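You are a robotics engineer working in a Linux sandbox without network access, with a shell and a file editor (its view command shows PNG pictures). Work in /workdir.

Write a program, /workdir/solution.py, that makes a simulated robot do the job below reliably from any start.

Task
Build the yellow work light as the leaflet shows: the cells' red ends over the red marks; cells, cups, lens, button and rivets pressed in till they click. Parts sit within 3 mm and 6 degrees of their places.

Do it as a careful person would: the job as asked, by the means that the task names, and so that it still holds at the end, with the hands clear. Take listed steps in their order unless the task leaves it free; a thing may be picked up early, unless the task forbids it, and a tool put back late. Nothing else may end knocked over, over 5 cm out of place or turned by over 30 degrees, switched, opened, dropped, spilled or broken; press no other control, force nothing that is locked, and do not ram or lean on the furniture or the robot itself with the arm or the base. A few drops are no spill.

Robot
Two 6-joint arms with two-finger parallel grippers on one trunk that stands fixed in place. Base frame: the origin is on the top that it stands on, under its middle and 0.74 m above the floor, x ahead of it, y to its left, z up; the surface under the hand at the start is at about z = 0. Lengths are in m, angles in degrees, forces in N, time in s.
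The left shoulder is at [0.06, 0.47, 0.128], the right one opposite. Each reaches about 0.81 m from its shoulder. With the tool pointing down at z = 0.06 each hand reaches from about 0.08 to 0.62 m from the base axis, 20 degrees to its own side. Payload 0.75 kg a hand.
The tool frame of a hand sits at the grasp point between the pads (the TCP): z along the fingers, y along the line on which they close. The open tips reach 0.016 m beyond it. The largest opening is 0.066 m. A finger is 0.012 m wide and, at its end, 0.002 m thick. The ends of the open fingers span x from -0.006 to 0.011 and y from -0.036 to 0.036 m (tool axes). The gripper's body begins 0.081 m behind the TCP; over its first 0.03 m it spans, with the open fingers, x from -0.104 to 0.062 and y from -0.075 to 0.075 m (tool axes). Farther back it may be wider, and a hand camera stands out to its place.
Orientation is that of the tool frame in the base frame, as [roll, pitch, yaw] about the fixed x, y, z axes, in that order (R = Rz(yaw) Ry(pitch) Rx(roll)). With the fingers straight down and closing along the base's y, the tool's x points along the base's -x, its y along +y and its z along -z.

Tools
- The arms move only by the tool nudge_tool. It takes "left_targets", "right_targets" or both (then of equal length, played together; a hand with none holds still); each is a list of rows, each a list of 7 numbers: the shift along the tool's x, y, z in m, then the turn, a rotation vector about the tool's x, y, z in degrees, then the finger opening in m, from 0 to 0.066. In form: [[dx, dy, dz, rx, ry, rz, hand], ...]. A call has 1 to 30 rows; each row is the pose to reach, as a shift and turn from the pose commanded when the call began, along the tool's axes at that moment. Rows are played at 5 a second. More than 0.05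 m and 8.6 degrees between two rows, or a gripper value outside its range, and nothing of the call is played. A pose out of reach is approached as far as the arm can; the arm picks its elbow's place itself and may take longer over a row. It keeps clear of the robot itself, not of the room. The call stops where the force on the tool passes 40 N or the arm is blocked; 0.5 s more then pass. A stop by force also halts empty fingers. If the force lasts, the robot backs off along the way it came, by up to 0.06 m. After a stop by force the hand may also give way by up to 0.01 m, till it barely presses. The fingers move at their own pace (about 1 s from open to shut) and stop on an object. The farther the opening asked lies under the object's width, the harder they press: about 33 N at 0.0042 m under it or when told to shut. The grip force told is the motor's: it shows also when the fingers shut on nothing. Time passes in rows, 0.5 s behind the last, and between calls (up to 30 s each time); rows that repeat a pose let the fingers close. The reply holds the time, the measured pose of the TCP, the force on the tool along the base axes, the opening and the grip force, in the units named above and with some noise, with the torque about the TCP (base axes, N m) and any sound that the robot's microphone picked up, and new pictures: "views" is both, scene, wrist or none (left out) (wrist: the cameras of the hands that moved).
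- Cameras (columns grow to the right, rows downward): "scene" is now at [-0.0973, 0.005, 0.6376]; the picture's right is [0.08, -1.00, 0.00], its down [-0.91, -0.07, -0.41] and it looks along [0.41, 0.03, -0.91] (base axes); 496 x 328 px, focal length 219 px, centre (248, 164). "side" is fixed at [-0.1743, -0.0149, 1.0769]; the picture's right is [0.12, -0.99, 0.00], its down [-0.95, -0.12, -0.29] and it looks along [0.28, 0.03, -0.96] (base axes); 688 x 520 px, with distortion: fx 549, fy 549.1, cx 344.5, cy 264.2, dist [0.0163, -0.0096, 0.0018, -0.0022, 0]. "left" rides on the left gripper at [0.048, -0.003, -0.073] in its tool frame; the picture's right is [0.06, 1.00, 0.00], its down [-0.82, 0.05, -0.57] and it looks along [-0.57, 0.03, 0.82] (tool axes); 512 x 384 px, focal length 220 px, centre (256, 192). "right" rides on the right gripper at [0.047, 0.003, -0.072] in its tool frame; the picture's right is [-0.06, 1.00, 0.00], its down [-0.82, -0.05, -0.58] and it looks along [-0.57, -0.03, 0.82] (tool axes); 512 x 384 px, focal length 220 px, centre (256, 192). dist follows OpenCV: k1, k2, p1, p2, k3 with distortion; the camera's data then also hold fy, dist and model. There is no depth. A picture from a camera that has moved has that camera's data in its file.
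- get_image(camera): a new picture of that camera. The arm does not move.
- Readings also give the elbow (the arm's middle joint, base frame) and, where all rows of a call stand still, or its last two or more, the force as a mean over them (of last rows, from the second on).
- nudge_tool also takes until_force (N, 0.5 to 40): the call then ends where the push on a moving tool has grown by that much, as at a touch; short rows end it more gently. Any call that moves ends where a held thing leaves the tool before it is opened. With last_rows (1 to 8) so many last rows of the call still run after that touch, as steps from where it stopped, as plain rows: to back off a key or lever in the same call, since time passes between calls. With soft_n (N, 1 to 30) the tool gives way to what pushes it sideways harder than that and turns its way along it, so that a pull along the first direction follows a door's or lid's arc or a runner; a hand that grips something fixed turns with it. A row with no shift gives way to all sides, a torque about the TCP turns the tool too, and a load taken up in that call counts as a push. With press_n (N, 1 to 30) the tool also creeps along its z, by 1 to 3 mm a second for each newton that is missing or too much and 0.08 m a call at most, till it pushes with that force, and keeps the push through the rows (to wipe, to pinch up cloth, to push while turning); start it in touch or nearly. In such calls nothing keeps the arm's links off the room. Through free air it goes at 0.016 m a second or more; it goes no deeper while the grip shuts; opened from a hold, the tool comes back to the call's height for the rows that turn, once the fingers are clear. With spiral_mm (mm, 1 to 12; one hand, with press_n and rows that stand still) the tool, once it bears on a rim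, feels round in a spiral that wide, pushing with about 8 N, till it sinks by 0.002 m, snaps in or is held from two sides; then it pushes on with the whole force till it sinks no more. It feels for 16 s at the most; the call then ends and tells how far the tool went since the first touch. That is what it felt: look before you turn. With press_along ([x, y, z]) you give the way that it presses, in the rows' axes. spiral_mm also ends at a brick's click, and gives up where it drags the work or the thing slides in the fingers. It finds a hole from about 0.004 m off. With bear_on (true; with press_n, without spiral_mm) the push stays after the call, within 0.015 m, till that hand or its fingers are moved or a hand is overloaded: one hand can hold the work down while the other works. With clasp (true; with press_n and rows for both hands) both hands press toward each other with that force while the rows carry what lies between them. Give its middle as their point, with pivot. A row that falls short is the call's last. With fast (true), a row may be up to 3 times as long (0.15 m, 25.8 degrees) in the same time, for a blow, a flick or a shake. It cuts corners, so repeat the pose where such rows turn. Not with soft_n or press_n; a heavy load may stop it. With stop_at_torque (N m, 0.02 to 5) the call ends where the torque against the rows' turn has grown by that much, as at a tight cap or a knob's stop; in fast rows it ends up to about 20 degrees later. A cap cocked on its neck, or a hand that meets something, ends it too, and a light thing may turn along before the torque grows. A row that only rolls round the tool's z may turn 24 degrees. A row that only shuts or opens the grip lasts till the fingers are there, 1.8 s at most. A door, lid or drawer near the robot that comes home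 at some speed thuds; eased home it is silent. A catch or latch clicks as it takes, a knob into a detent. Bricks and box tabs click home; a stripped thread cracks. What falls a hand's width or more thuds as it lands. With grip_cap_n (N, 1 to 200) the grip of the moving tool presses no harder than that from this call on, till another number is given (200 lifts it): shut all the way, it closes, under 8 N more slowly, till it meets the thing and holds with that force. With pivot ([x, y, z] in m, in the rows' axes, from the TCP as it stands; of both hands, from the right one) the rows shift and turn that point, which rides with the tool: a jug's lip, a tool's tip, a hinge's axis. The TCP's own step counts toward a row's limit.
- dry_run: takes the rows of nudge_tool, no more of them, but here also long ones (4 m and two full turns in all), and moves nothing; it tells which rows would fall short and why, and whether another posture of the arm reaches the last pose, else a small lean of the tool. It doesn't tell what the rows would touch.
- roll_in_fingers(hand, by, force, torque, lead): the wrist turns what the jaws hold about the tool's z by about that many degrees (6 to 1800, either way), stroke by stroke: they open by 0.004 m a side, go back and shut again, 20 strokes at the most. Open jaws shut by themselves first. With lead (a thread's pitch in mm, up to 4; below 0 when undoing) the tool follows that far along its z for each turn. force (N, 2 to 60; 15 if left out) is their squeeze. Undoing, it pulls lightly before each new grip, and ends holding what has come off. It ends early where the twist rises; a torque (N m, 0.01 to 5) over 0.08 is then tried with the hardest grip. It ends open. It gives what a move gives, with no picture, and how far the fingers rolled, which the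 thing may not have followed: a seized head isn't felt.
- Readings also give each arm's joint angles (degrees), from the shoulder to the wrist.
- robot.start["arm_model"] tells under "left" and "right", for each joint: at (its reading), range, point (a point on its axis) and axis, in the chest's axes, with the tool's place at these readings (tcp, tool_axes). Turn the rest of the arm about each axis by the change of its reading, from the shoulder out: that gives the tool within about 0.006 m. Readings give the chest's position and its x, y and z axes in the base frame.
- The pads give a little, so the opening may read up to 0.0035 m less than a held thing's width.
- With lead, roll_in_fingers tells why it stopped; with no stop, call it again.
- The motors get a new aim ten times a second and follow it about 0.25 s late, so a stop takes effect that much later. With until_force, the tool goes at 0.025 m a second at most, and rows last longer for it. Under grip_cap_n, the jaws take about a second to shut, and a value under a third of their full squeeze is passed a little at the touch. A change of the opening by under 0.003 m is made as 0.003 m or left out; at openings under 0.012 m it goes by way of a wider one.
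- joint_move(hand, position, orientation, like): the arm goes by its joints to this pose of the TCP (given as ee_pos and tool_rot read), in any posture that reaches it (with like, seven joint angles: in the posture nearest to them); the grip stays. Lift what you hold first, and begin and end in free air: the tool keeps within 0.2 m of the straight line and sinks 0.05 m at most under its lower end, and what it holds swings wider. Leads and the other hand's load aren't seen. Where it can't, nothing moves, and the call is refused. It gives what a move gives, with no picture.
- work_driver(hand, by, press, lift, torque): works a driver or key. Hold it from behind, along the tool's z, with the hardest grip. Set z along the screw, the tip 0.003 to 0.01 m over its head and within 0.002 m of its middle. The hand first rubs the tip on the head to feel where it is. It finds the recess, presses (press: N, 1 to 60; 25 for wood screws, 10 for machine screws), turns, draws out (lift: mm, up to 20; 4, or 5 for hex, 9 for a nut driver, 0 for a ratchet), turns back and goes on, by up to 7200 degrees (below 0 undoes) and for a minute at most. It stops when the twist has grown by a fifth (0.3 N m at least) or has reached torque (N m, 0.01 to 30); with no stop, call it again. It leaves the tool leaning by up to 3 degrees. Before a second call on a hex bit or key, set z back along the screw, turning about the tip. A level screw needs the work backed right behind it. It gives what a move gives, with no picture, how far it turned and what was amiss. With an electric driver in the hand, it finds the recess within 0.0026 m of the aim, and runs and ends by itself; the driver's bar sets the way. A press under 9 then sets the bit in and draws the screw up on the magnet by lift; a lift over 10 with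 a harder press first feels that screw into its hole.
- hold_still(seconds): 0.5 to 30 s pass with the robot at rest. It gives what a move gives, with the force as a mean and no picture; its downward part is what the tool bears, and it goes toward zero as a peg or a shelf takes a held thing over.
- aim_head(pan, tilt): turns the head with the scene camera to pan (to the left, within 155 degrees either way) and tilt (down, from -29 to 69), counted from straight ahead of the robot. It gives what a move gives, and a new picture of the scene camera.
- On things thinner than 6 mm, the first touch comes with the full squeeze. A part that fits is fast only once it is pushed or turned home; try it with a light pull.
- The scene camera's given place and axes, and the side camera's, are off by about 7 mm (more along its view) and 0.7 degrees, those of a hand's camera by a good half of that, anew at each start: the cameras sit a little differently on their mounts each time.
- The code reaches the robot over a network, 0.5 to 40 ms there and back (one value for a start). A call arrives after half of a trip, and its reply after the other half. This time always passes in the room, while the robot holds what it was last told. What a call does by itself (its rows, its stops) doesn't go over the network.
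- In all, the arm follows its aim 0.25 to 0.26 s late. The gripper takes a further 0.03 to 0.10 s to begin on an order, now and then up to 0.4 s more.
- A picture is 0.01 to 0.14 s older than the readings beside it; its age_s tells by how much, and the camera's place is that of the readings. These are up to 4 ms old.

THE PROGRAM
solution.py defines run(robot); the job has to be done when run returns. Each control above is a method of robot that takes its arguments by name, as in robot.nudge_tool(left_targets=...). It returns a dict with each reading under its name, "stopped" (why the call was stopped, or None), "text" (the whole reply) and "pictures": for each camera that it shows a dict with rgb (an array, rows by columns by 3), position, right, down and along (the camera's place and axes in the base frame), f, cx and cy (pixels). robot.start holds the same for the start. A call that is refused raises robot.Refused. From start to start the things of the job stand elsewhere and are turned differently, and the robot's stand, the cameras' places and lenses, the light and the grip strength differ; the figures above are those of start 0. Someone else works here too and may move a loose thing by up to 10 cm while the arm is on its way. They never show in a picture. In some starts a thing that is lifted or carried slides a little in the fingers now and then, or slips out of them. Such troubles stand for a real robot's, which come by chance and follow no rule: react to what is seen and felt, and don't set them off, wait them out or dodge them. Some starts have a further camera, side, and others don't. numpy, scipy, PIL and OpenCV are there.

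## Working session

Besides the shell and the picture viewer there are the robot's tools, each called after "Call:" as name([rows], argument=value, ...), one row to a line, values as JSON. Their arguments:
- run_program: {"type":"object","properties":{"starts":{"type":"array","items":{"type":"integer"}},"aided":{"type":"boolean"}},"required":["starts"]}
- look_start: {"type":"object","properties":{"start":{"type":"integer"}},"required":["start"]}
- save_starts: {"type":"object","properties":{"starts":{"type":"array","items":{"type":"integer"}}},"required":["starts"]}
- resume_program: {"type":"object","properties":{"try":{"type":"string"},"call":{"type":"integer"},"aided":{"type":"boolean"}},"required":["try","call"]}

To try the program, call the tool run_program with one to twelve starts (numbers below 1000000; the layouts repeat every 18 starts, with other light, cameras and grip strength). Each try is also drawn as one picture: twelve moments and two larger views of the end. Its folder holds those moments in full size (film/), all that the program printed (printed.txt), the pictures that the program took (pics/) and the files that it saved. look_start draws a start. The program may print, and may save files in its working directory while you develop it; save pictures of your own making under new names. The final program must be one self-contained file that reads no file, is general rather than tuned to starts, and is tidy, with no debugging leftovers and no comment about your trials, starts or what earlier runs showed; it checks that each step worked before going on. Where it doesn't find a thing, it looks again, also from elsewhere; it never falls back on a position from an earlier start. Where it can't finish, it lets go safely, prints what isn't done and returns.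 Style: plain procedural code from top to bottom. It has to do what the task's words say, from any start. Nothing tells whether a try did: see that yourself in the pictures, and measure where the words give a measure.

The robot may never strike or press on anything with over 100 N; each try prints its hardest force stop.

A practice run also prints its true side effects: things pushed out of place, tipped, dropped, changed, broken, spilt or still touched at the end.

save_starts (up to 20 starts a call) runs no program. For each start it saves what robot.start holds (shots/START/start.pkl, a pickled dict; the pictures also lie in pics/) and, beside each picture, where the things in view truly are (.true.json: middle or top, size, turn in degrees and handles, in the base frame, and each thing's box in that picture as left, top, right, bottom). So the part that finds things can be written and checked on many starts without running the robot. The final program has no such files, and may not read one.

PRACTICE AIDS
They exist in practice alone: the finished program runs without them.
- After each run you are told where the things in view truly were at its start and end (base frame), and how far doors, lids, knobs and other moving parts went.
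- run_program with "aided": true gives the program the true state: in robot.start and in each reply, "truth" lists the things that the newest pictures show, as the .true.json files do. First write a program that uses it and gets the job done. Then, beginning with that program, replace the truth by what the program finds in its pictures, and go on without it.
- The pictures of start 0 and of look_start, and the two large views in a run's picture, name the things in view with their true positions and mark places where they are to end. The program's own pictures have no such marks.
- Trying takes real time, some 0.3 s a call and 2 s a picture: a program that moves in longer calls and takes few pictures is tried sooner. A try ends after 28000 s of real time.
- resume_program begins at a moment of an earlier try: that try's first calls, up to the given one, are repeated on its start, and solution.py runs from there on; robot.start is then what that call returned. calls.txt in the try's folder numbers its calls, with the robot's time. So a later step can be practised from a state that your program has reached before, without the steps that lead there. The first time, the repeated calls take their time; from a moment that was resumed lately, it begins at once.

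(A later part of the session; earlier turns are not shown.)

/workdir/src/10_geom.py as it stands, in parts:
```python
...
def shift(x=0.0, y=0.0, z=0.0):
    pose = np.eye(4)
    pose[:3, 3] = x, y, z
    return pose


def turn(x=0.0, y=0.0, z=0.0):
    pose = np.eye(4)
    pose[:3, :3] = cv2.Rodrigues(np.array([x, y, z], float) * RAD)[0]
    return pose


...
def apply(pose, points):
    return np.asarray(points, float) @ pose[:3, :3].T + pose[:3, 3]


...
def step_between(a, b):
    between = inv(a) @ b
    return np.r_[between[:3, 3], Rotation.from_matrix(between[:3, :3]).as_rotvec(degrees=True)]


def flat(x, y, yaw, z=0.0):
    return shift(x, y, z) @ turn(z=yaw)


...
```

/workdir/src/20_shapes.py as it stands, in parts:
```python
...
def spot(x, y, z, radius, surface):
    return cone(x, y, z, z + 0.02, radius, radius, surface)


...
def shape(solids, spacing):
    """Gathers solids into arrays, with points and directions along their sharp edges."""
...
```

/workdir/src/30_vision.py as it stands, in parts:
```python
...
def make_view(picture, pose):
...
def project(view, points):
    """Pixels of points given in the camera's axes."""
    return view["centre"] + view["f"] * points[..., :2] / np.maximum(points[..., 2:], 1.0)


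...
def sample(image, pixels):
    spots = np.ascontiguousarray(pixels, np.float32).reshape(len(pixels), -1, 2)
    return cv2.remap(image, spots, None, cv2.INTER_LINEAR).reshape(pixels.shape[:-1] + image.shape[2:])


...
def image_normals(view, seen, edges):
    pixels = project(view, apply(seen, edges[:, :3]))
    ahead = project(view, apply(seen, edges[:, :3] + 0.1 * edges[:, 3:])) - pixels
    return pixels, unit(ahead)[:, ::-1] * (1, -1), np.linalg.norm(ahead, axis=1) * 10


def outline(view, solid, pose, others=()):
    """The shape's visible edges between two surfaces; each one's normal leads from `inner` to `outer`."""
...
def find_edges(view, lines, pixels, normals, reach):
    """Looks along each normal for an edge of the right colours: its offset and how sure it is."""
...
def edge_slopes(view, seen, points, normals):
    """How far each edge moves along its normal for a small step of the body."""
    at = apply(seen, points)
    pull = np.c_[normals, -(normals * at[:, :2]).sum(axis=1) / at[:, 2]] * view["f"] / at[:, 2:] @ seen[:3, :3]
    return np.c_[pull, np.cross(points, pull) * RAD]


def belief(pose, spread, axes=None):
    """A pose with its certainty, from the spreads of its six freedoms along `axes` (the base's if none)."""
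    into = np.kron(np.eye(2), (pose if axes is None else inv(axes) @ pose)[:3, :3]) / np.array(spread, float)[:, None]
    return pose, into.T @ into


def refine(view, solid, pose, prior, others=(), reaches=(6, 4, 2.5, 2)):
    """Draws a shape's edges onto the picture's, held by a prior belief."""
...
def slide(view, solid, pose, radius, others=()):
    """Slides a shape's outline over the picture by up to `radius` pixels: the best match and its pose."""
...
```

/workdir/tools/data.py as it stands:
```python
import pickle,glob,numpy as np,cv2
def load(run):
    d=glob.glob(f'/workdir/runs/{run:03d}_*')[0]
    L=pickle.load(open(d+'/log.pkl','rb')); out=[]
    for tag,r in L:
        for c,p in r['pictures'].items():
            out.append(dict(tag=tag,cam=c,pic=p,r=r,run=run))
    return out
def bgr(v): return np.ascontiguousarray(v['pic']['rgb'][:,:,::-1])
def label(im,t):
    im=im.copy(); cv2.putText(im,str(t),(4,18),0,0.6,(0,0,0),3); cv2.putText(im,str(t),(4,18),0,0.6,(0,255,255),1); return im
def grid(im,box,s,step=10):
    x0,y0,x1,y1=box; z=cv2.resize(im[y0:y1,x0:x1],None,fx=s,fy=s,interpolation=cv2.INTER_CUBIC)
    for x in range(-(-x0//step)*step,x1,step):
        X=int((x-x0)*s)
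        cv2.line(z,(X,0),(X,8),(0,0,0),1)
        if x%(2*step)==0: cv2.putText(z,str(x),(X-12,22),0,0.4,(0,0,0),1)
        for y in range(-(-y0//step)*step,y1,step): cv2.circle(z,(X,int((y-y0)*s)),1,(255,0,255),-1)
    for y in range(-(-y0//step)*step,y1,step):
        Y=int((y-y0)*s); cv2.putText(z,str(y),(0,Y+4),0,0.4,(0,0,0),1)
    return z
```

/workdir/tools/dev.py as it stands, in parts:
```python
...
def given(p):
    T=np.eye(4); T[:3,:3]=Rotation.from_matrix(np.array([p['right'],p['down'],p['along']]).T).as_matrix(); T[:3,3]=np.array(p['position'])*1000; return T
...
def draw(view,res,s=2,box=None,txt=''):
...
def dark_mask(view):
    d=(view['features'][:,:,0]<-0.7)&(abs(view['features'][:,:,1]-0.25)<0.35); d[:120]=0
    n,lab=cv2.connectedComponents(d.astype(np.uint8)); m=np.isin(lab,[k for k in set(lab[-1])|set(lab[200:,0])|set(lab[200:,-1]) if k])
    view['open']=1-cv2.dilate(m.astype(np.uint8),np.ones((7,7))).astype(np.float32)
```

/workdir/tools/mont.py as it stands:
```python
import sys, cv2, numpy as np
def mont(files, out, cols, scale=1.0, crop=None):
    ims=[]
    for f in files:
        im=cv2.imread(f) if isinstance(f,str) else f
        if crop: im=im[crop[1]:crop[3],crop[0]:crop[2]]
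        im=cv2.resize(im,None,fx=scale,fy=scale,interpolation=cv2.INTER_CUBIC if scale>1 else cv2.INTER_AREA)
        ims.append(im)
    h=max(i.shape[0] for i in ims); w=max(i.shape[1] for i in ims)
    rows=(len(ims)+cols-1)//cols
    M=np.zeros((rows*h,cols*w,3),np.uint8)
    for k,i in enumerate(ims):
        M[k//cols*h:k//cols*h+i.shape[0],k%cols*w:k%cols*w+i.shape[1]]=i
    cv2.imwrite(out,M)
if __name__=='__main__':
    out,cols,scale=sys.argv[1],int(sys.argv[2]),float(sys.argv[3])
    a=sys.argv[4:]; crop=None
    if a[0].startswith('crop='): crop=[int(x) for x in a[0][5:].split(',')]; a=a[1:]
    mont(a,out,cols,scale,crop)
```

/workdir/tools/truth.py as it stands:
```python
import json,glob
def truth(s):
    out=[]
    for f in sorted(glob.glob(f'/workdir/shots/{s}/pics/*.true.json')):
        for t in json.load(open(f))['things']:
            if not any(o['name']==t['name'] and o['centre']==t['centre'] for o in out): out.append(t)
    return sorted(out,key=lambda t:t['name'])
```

View /workdir/start0/pics/000_side.png

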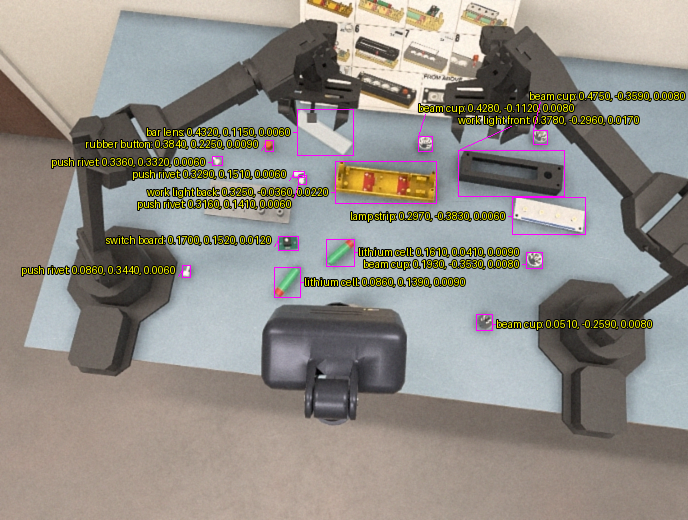

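```bash
cd /workdir; ls v; ls runs/003_start0/pics | head -80; cat shots/0/pics/*scene.true.json | head -c 3000; cat exp/e3.py
```

```text
a.png
b.png
c.png
d.png
000_left.json
000_left.png
000_right.json
000_right.png
000_scene.json
000_scene.png
000_side.json
000_side.png
002_left.json
002_left.png
003_left.json
003_left.png
005_left.json
005_left.png
006_left.json
006_left.png
007_left.json
007_left.png
008_left.json
008_left.png
011_left.json
011_left.png
012_left.json
012_left.png
013_left.json
013_left.png
015_left.json
015_left.png
016_left.json
016_left.png
017_left.json
017_left.png
018_left.json
018_left.png
020_left.json
020_left.png
021_left.json
021_left.png
022_left.json
022_left.png
024_left.json
024_left.png
025_left.json
025_left.png
026_left.json
026_left.png
027_left.json
027_left.png
029_left.json
029_left.png
030_left.json
030_left.png
031_left.json
031_left.png
034_right.json
034_right.png
035_right.json
035_right.png
036_right.json
036_right.png
037_right.json
037_right.png
039_right.json
039_right.png
040_right.json
040_right.png
041_right.json
041_right.png
042_right.json
042_right.png
044_right.json
044_right.png
045_right.json
045_right.png
{"time_s": 0.0, "things": [{"name": "work light back", "centre": [0.325, -0.036, 0.022], "size": [0.21, 0.056, 0.045], "yaw": -90.0, "tilt": 0, "foot_top_z": [0.0, 0.045], "box": [236, 115, 300, 140]}, {"name": "switch board", "centre": [0.17, 0.152, 0.012], "size": [0.028, 0.04, 0.024], "yaw": -168.0, "tilt": 0, "foot_top_z": [0.0, 0.024], "box": [199, 163, 212, 172]}, {"name": "lamp strip", "centre": [0.297, -0.383, 0.006], "size": [0.144, 0.048, 0.012], "yaw": 84.0, "tilt": 0, "foot_top_z": [0.0, 0.013], "box": [350, 135, 397, 156]}, {"name": "work light front", "centre": [0.378, -0.296, 0.017], "size":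 [0.21, 0.056, 0.034], "yaw": -93.0, "tilt": 0, "foot_top_z": [0.0, 0.034], "box": [313, 107, 381, 134]}, {"name": "lithium cell", "centre": [0.161, 0.041, 0.009], "size": [0.065, 0.018, 0.018], "yaw": -40.0, "tilt": 0, "foot_top_z": [0.0, 0.018], "box": [231, 163, 250, 181]}, {"name": "lithium cell", "centre": [0.086, 0.139, 0.009], "size": [0.065, 0.018, 0.018], "yaw": 151.0, "tilt": 0, "foot_top_z": [0.0, 0.018], "box": [195, 183, 213, 204]}, {"name": "beam cup", "centre": [0.428, -0.112, 0.008], "size": [0.03, 0.029, 0.016], "yaw": -114.0, "tilt": 0, "foot_top_z": [0.0, 0.016], "box": [286, 101, 295, 110]}, {"name": "beam cup", "centre": [0.475, -0.359, 0.008], "size": [0.03, 0.029, 0.016], "yaw": -175.0, "tilt": 0, "foot_top_z": [0.0, 0.016], "box": [355, 96, 365, 104]}, {"name": "beam cup", "centre": [0.193, -0.353, 0.008], "size": [0.03, 0.029, 0.016], "yaw": 179.0, "tilt": 0, "foot_top_z": [0.0, 0.016], "box": [364, 168, 375, 178]}, {"name": "beam cup", "centre": [0.051, -0.259, 0.008], "size": [0.03, 0.029, 0.016], "yaw": -10.0, "tilt": 0, "foot_top_z": [0.0, 0.016], "box": [336, 211, 348, 222]}, {"name": "bar lens", "centre": [0.432, 0.115, 0.006], "size": [0.142, 0.036, 0.011], "yaw": 61.0, "tilt": 0, "foot_top_z": [0.0, 0.011], "box": [208, 89, 246, 114]}, {"name": "rubber button", "centre": [0.384, 0.225, 0.009], "size": [0.016, 0.016, 0.018], "yaw": 130.0, "tilt": 0, "foot_top_z": [0.0, 0.018]}, {"name": "push rivet", "centre": [0.086, 0.344, 0.006], "size": [0.012, 0.012, 0.023], "yaw": 54.0, "tilt": 90, "foot_top_z": [0.0, 0.012]}, {"name": "push rivet", "centre": [0.336, 0.332, 0.006], "size": [0.012, 0.012, 0.023], "yaw": -4.0, "tilt": 90, "foot_top_z": [0.0, 0.012]}, {"name": "push rivet", "centre": [0.316, 0.141, 0.006], "size": [0.012, 0.012, 0.023],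 "yaw": -116.0, "tilt": 90, "foot_top_z": [-0.003, 0.015]}, {"name": "push rivet", "centre": [0.329, 0.151, 0.006], "size": [0.012, 0.012, 0.023], "yaw": 24.0, "tilt": 90, "foot_top_z": [-0.002, 0.014]}]}def run(robot):
    t0=time.time()
    init(robot)
    B=np.array([0.18,0.036,0.01]); u=np.array([np.cos(np.radians(156)),np.sin(np.radians(156)),0])
    move(robot,'right',[0.3,-0.4,0.25],down())
    h='left'
    for s,yaw,pitch,d,ang in[(0,66,0,0.2,10),(0,66,20,0.2,15),(0.06,66,0,0.14,12),(-0.06,66,0,0.14,12),(0.06,66,22,0.14,18),(-0.06,66,22,0.14,18),(0,66,-15,0.18,15),
        (0,156,0,0.19,25),(0.06,156,0,0.15,22),(-0.06,156,0,0.15,22),(0,-114,0,0.2,10),(0.06,-114,0,0.14,12),(-0.06,-114,0,0.14,12),(0,-114,-20,0.18,15),(-0.07,-24,0,0.15,22),(-0.06,-70,0,0.15,18),(-0.05,20,0,0.17,18)]:
        look(robot,h,B+s*u,yaw,pitch,d,ang,tag='back')
    for op in(0.05,0.03,0.012,0.0,0.066):
        move(robot,h,[0.3,0.38,0.12],down(),op,views='wrist',hold=6,tag='fing')
    look(robot,h,[0.191,0.28,0.0],-60,0,0.17,15,tag='plate')
    look(robot,h,[0.191,0.28,0.0],0,0,0.17,15,tag='plate')
    move(robot,'left',[0.3,0.45,0.25],down())
    h='right'
    for s,yaw,pitch,d,ang in[(0,66,0,0.2,10),(-0.06,66,0,0.14,12),(0.04,66,0,0.14,12),(-0.06,-24,0,0.16,22),(0,-114,0,0.2,10),(-0.05,-114,0,0.15,12)]:
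        look(robot,h,B+s*u,yaw,pitch,d,ang,tag='back')
    for T,yaw,pitch,d,ang in[([0.434,-0.072,0.01],0,0,0.115,22),([0.434,-0.072,0.01],60,0,0.115,22),([0.434,-0.072,0.01],90,20,0.115,22),([0.434,-0.072,0.01],90,-25,0.115,22),([0.434,-0.072,0.01],30,-25,0.115,22)]:
        look(robot,h,T,yaw,pitch,d,ang,tag='switch')
    for yaw,pitch,d,ang in[(0,0,0.14,25),(90,0,0.14,12),(90,-25,0.13,22),(90,20,0.14,18),(45,-20,0.13,22)]:
        look(robot,h,[0.329,-0.146,0.005],yaw,pitch,d,ang,tag='lens')
    for yaw,pitch,d,ang in[(0,0,0.16,25),(90,0,0.17,10),(90,-25,0.16,18),(90,20,0.16,18),(-90,-20,0.16,15)]:
        look(robot,h,[0.434,-0.365,0.03],yaw,pitch,d,ang,tag='front')
    for op in(0.05,0.03,0.012,0.0,0.066):
        move(robot,h,[0.25,-0.5,0.12],down(),op,views='wrist',hold=6,tag='fing')
    save(); print(time.time()-t0)
```

```bash
cd /workdir; python - <<'E'
import sys; sys.path.insert(0,'tools')
from dev import *
V=load(3)
for i,v in enumerate(V): print(i,v['tag'],v['cam'],end=' | ')
mont([label(bgr(v),i) for i,v in enumerate(V) if i>=4],'v/a.png',6,0.62)
E
```

```text
0 start scene | 1 start right | 2 start left | 3 start side | 4 leaf left | 5 leaf left | 6 leaf left | 7 leaf left | 8 leaf left | 9 leaf left | 10 look left | 11 look left | 12 look left | 13 look left | 14 look left | 15 look left | 16 look left | 17 look left | 18 look left | 19 look left | 20 look left | 21 look left | 22 look left | 23 look left | 24 look left | 25 look left | 26 look left | 27 look right | 28 look right | 29 look right | 30 look right | 31 look right | 32 look right | 33 look right | 34 look right | 35 look right | 36 look right | 
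```

View /workdir/v/a.png

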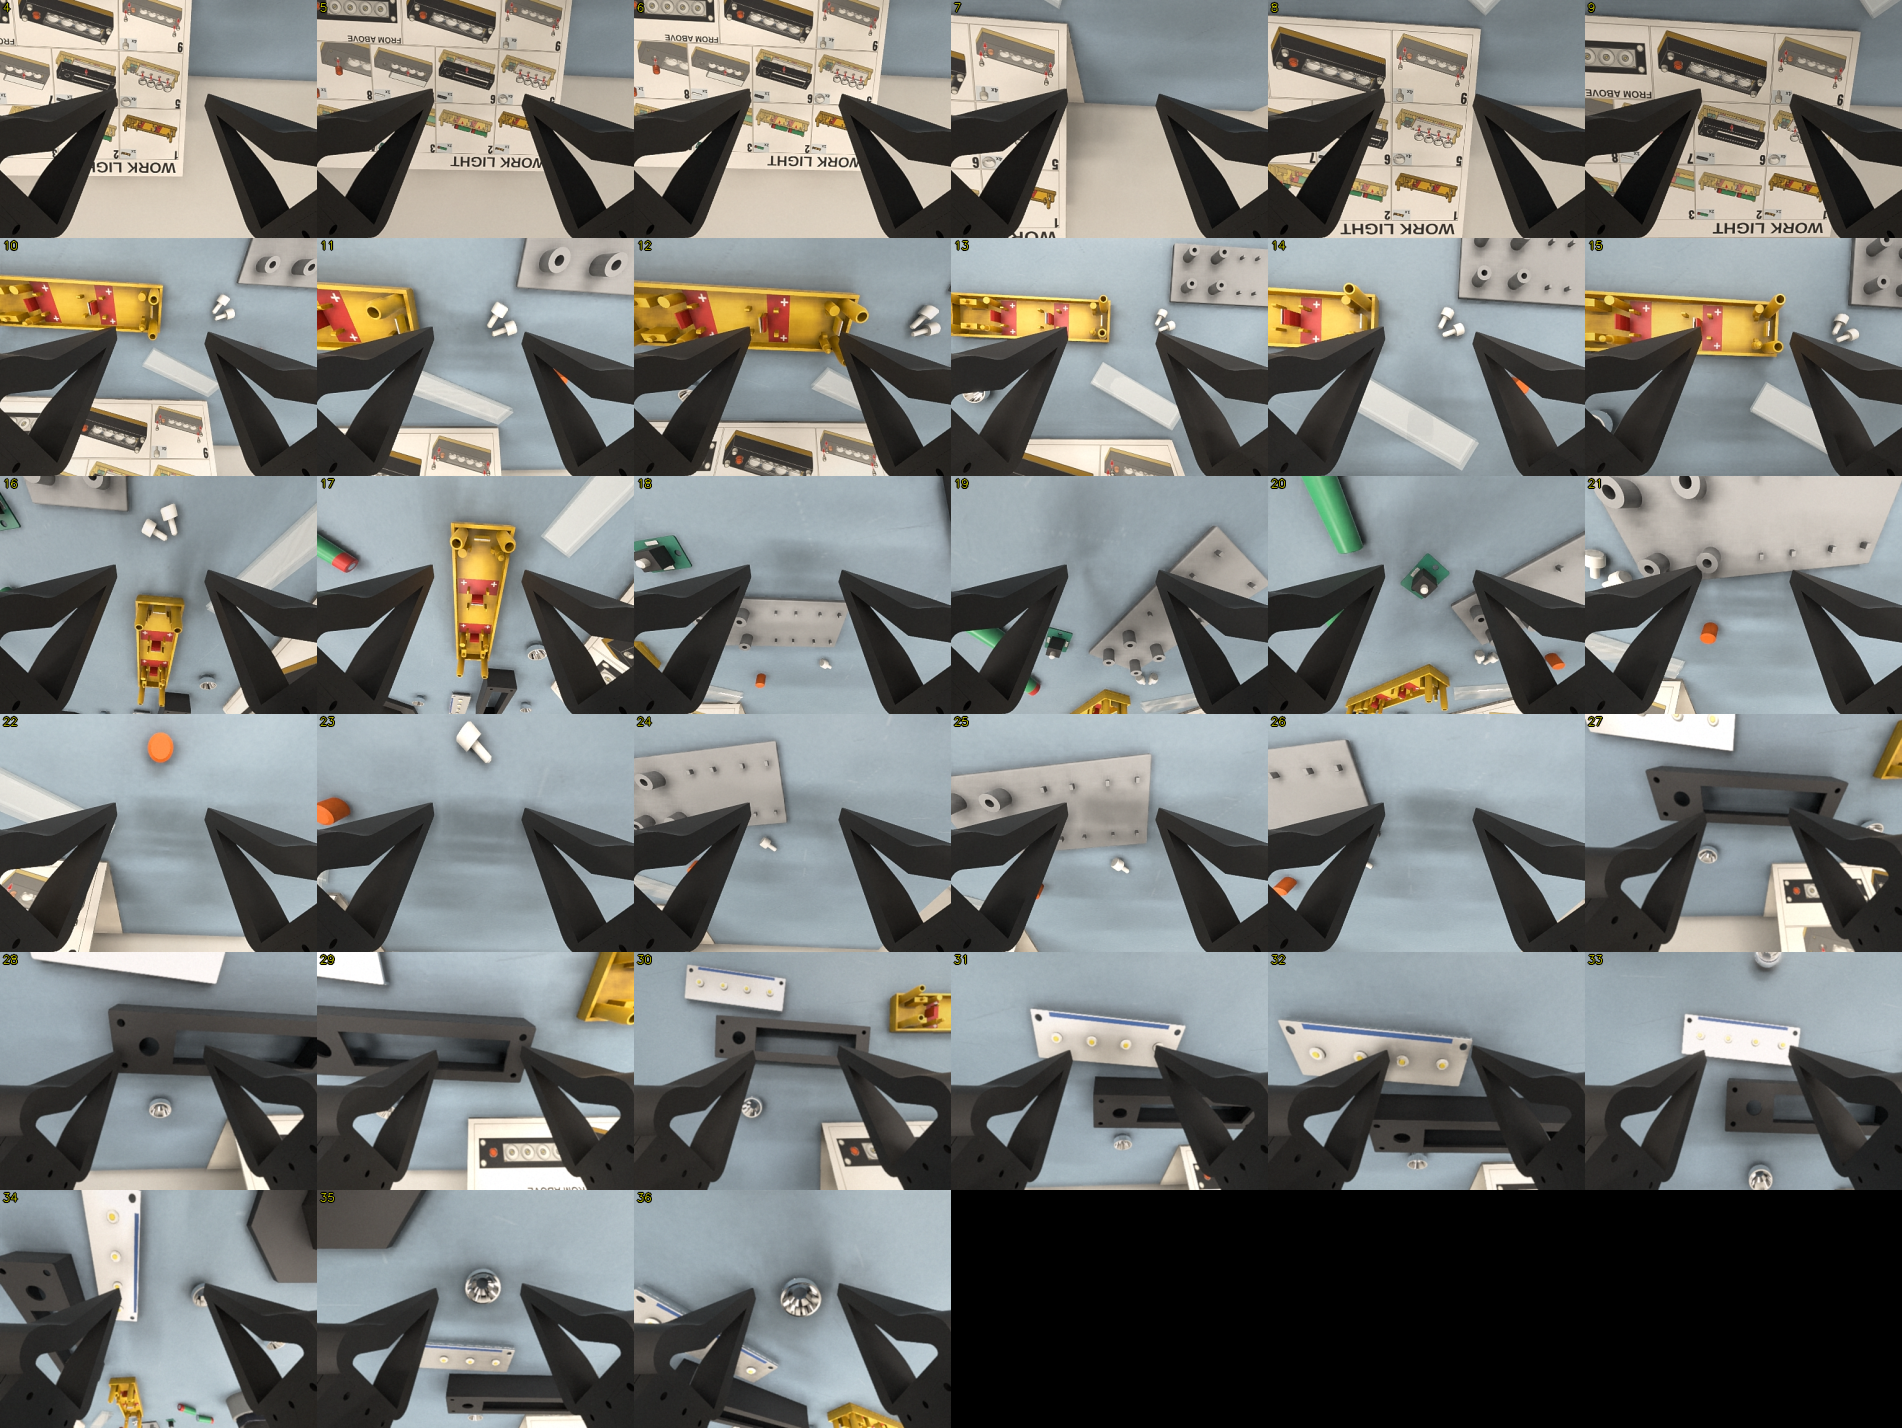

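```bash
cd /workdir; python - <<'E'
import sys; sys.path.insert(0,'tools')
from dev import *
V=load(3); W=load(5)
def z(v,cx,cy,r=48,s=5,t=''):
    im=bgr(v); x0=int(max(0,min(512-2*r,cx-r))); y0=int(max(0,min(384-2*r,cy-r)))
    return label(cv2.resize(im[y0:y0+2*r,x0:x0+2*r],(400,400),interpolation=cv2.INTER_CUBIC),f'{t} {x0},{y0} r{r}')
k=1/0.62
ims=[z(V[36],(800-634)*k,(1295-1190)*k,44,t=36),z(V[35],(483-317)*k,(1286-1190)*k,40,t=35),z(V[28],160*k,(1108-952)*k,30,t=28),z(V[22],160*k,(748-714)*k,36,t=22),z(V[21],(1709-1585)*k,(632-476)*k,25,t=21),
 z(V[23],(473-317)*k,(742-714)*k,40,t=23),z(V[11],(500-317)*k,(320-238)*k,36,t=11),z(V[16],160*k,(523-476)*k,36,t=16),z(V[20],(1422-1268)*k,(576-476)*k,44,t=20),z(V[17],30,120,44,t=17)]
mont(ims,'v/a.png',5)
mont([label(bgr(W[i]),i) for i in list(range(33,47))+[26,27]],'v/b.png',4,0.9)
E
```

```text
(no output)
```

View /workdir/v/a.png

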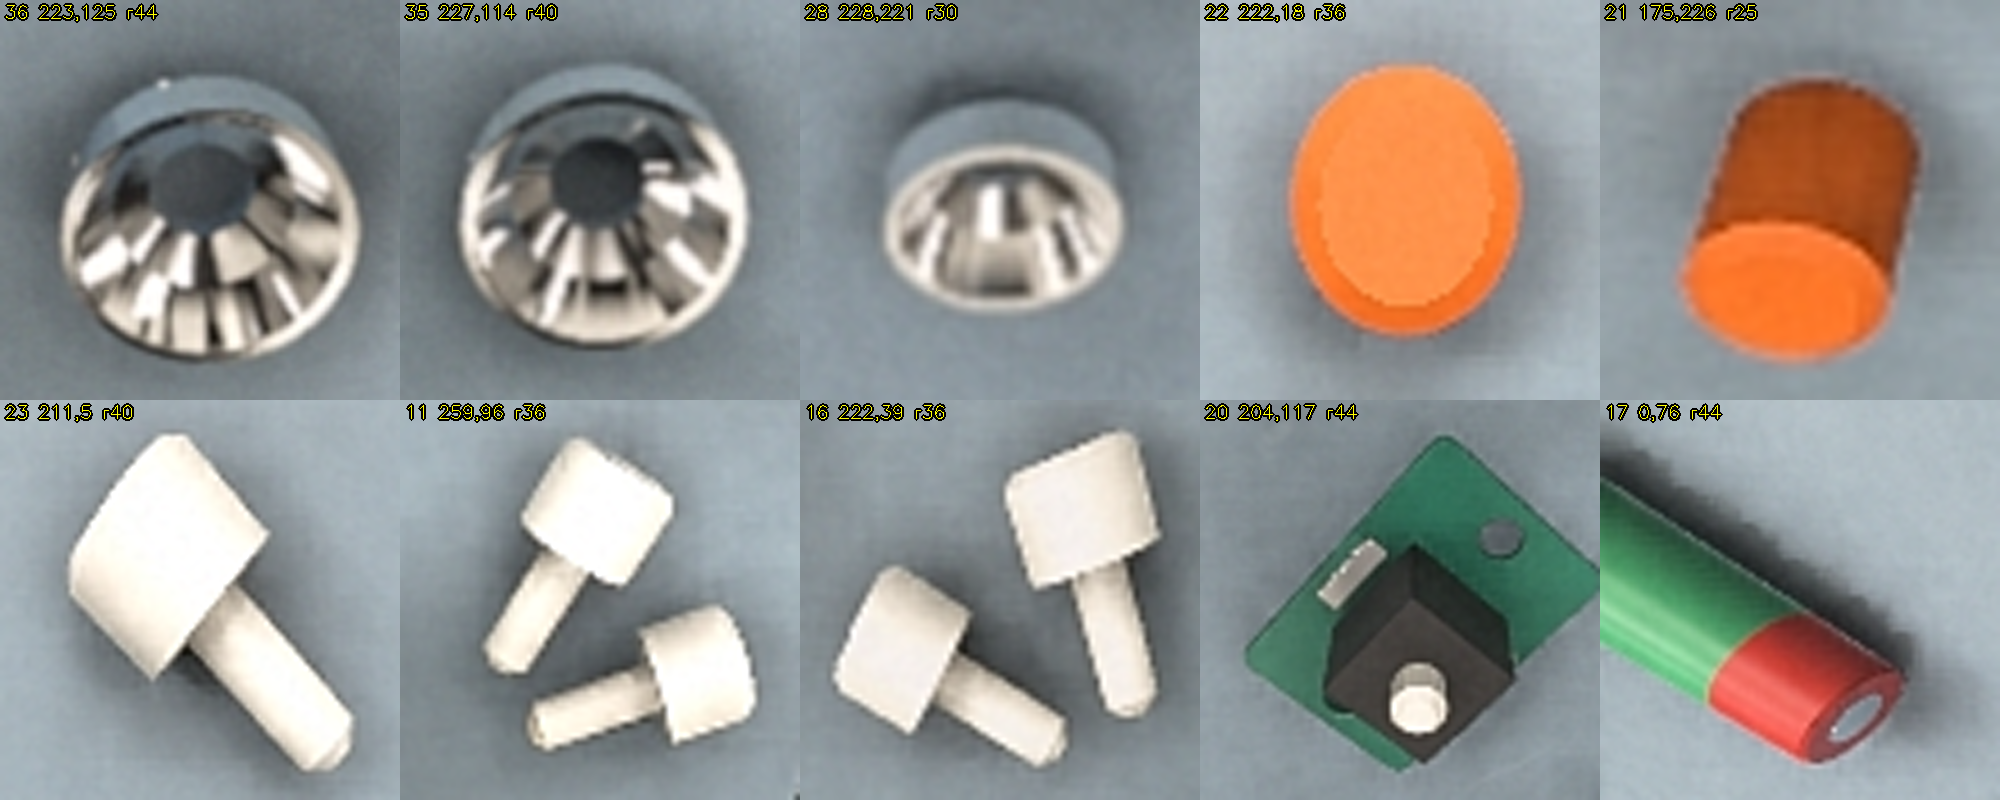

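View /workdir/v/b.png

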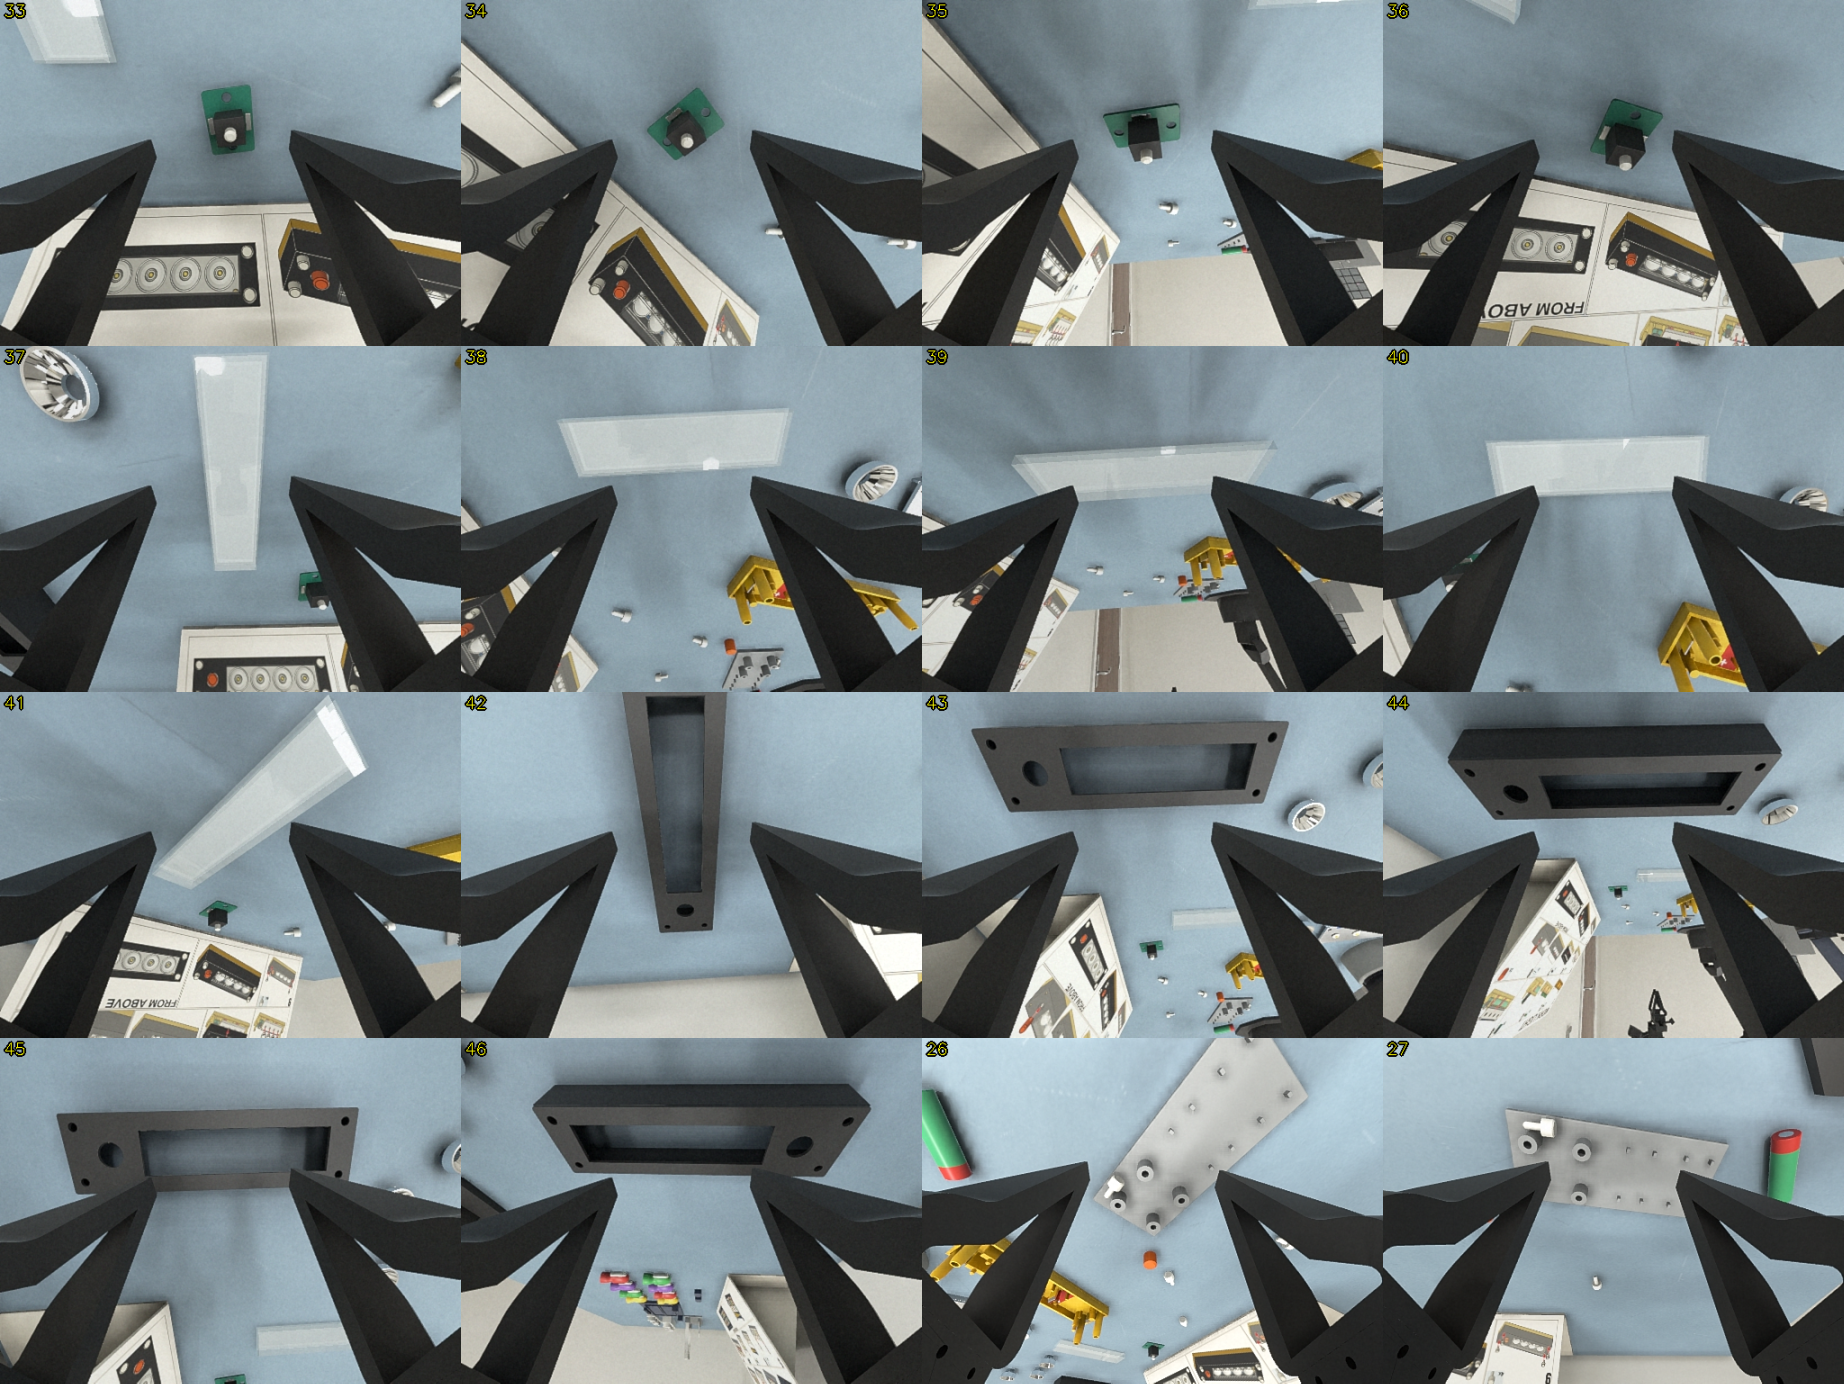

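```bash
cd /workdir; cat > tools/pfit.py <<'E'
from dev import *
from scipy.spatial import cKDTree
from truth import truth
def tpose(t):
    return flat(t['centre'][0]*1000,t['centre'][1]*1000,t['yaw'])
def wview(v,mask=True):
    view=make_view(v['pic'],given(v['pic']))
    if mask: dark_mask(view)
    return view
def lock(view,solid,pose,radius=40,yaws=(0,),scales=(0,),spread=(10,10,8,3,3,5)):
    best=None
    for y in yaws:
      for dz in scales:
        s,p=slide(view,solid,shift(z=dz)@pose@turn(z=y),radius)
        r=refine(view,solid,p,belief(p,spread),reaches=(6,4,3,2.5,2,2))
        if best is None or r['count']>best['count']: best=r
    return best
def pfit(fn,P,free,items,sig=None,its=5,spread=(10,10,10,3,3,5),verbose=True):
    """items: list of dict(view,pose,prior)"""
    P=dict(P); P0=dict(P); sig=sig or {}
    for it in range(its):
        solid=fn(P); pert=[fn(dict(P,**{k:P[k]+0.01})) for k in free]
        H=np.diag([1/sig.get(k,3.0)**2 for k in free]); g=H@np.array([P0[k]-P[k] for k in free]); rs=[]
        for I in items:
            view=I['view']; r=refine(view,solid,I['pose'],I['prior'],reaches=(4,3,2.5,2) if it<2 else (2.5,2)); I['pose']=r['pose']; I['res']=r
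            if 'lines' not in r: continue
            l0=outline(view,solid,r['pose']); seen=inv(view['pose'])@r['pose']
            px,nm,_=image_normals(view,seen,l0['edges']); off,sure=find_edges(view,l0,px,nm,4 if it<3 else 2.5)
            w=l0['weight']*sure/(1+(off/(2.0 if it<3 else 0.8))**2)**2
            A=edge_slopes(view,seen,l0['edges'][:,:3],nm); B=np.zeros((len(px),len(free)))
            for j,s in enumerate(pert):
                l1=outline(view,s,r['pose']); d,i=cKDTree(l1['edges']).query(l0['edges'])
                B[:,j]=np.where(d<0.05,((project(view,apply(seen,l1['edges'][i,:3]))-px)*nm).sum(1)/0.01,0)
            AA=A.T@(A*w[:,None])+I['prior'][1]; AB=A.T@(B*w[:,None]); Ar=A.T@(w*off)+I['prior'][1]@step_between(r['pose'],I['prior'][0])
            H+=B.T@(B*w[:,None])-AB.T@np.linalg.solve(AA,AB); g+=B.T@(w*off)-AB.T@np.linalg.solve(AA,Ar)
            rs.append((r['score'],np.sqrt((w*off**2).sum()/w.sum())))
        d=np.linalg.solve(H,g)
        for k,x in zip(free,d): P[k]+=x
        if verbose: print(it,'score,rms',np.mean(rs,0),'maxstep',abs(d).max().round(2))
    sd=np.sqrt(np.diag(np.linalg.inv(H)))*0.4
    print(', '.join(f'{k}={P[k]:.2f}±{s:.2f}' for k,s in zip(free,sd)))
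    return P
def crop(I,size=400,res=None,txt=''):
    view=I['view']; r=res or I['res']
    if 'lines' not in r: return np.zeros((size,size,3),np.uint8)
    px=project(view,apply(inv(view['pose'])@r['pose'],r['lines']['edges'][:,:3])); lo,hi=px.min(0)-8,px.max(0)+8
    s=size/max(hi-lo); lo=np.maximum(lo,0)
    im=draw(view,r,s,(*lo,*hi),f"{txt} {r['score']:.2f}")
    return im[:size,:size]
def colours(items,solid):
    out={}
    for I in items:
        r=I['res']; view=I['view']
        if 'lines' not in r: continue
        px,nm,_=image_normals(view,inv(view['pose'])@r['pose'],r['lines']['edges'])
        for key,s in(('inner',-2.5),('outer',2.5)):
            f=sample(view['features'],px+s*nm); o=sample(view['open'],px+s*nm)>0.99
            for k in set(r['lines'][key]): out.setdefault(SURFACES[k],[]).append(f[(r['lines'][key]==k)&o])
    for k,v in out.items():
        v=np.vstack(v)
        if len(v)<5: continue
        q=np.percentile(v,[10,50,90],axis=0); print(f'{k:8s} n={len(v):5d} med',q[1],'p10',q[0],'p90',q[2])
E
cat > exp/f_front.py <<'E'
import sys; sys.path.insert(0,'/workdir/tools')
from pfit import *
FP=dict(L=105,W=28,H=34,w0=-86,w1=52,ww=16,bx=74.3,br=8.5,px=96,py=19,hr=3.2,t=3)
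def front(p):
    globals().update(p)
    s=[box(-L,w0,-W,W,0,H,'black'),box(w1,L,-W,W,0,H,'black')]+[box(w0,w1,k*ww,k*W,0,H,'black') for k in(-1,1)]
    s=[box(-L,L,-W,W,0,H,'black'),box(w0,w1,-ww,ww,H,H+.02,'hole'),spot(bx,0,H,br,'hole')]+[spot(j*px,k*py,H,hr,'hole') for j in(-1,1) for k in(-1,1)]
    return shape(s,3)
W5=load(5); V3=load(3); items=[]
for V,ids,st in((W5,range(42,47),14),(V3,(27,28,29,30,33),0)):
    t=[t for t in truth(st) if 'front' in t['name']][0]
    for i in ids:
        view=wview(V[i],False)
        r=lock(view,front(FP),tpose(t),40,(-3,0,3),(-10,0,10)); items.append(dict(view=view,pose=r['pose'],prior=belief(r['pose'],(20,20,20,5,5,5)),res=r))
P=pfit(front,FP,'W H w0 w1 ww bx br px py hr'.split(),items,its=7,sig=dict(w0=10,w1=10))
colours(items,front(P))
mont([crop(I,640) for I in items],'v/a.png',3)
E
python exp/f_front.py
```

```text
Traceback (most recent call last):
  File "/workdir/exp/f_front.py", line 14, in <module>
    r=lock(view,front(FP),tpose(t),40,(-3,0,3),(-10,0,10)); items.append(dict(view=view,pose=r['pose'],prior=belief(r['pose'],(20,20,20,5,5,5)),res=r))
                          ~~~~~^^^
  File "/workdir/tools/pfit.py", line 5, in tpose
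    return flat(t['centre'][0]*1000,t['centre'][1]*1000,t['yaw'])
                ~^^^^^^^^^^
TypeError: 'int' object is not subscriptable
```

View /workdir/v/a.png

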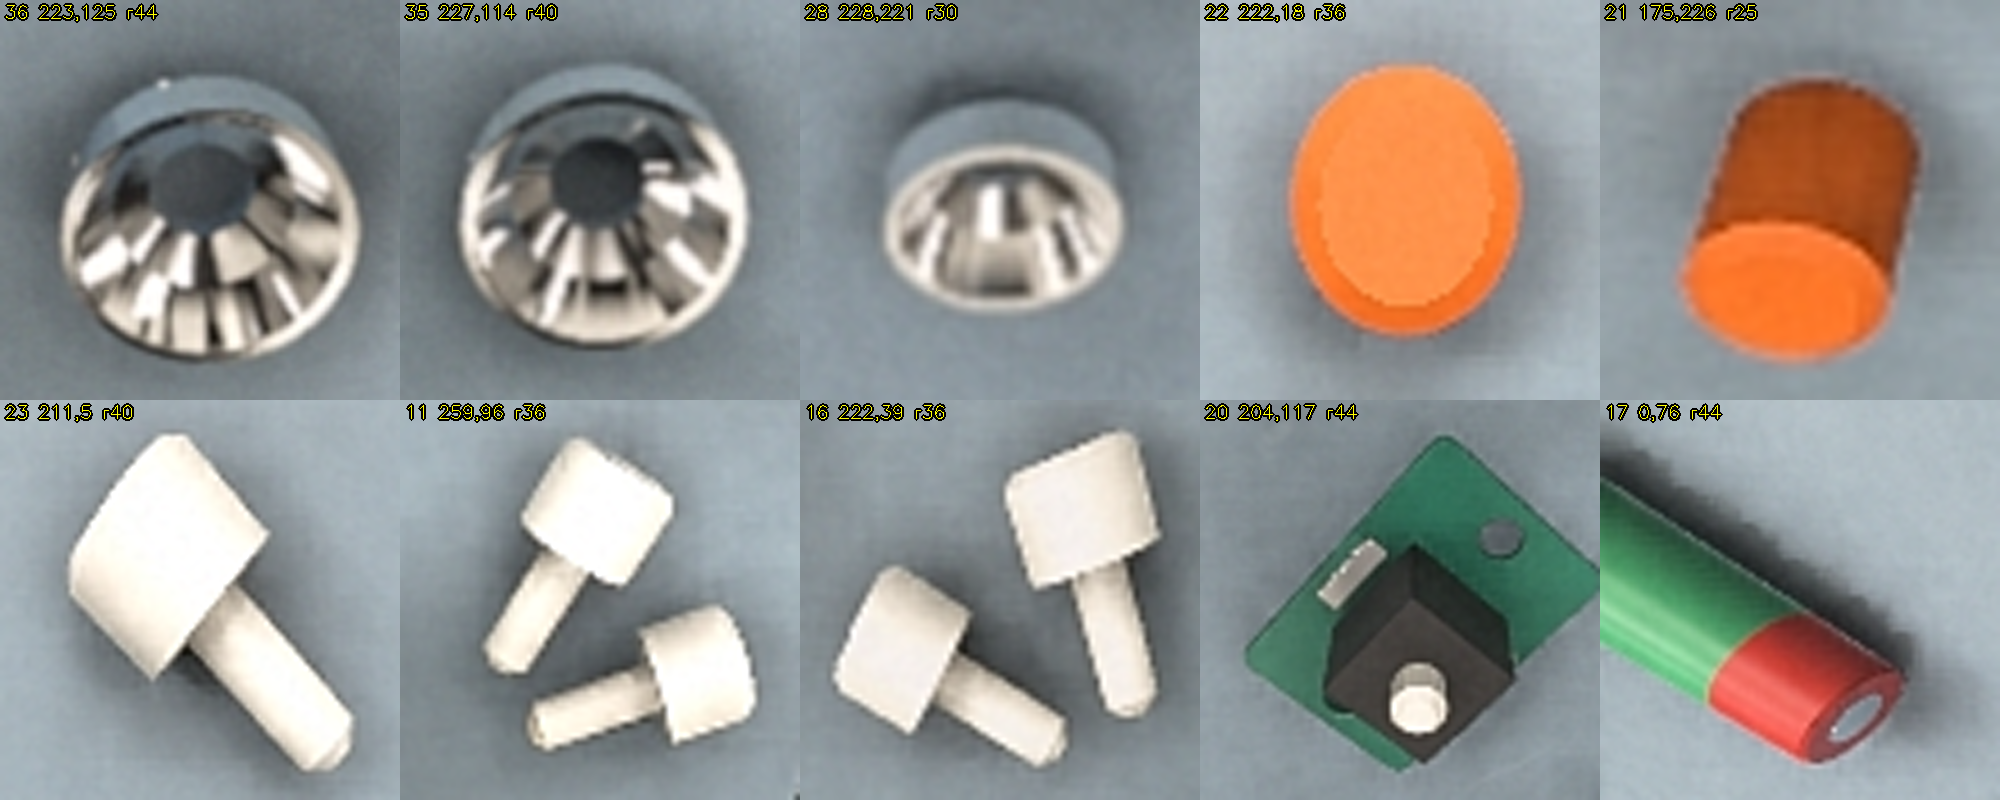

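```bash
cd /workdir; python - <<'E'
import sys; sys.path.insert(0,'tools')
from dev import *
W=load(5); V=load(3)
g=lambda im:np.clip(255*(im/255.)**0.55,0,255).astype(np.uint8)
mont([label(g(bgr(v)),t) for t,v in(('L66',W[25]),('L30',W[22]),('L0',W[24]),('R66',W[51]),('R30',W[48]),('R0',W[50]))],'v/a.png',3,1.3)
for i in list(range(21,26))+list(range(47,52)): print(W[i]['cam'],W[i]['r'][W[i]['cam']+'_opening'],end='; ')
E
```

```text
left 0.05; left 0.03; left 0.012; left 0.0; left 0.066; right 0.05; right 0.03; right 0.012; right 0.0; right 0.066; 
```

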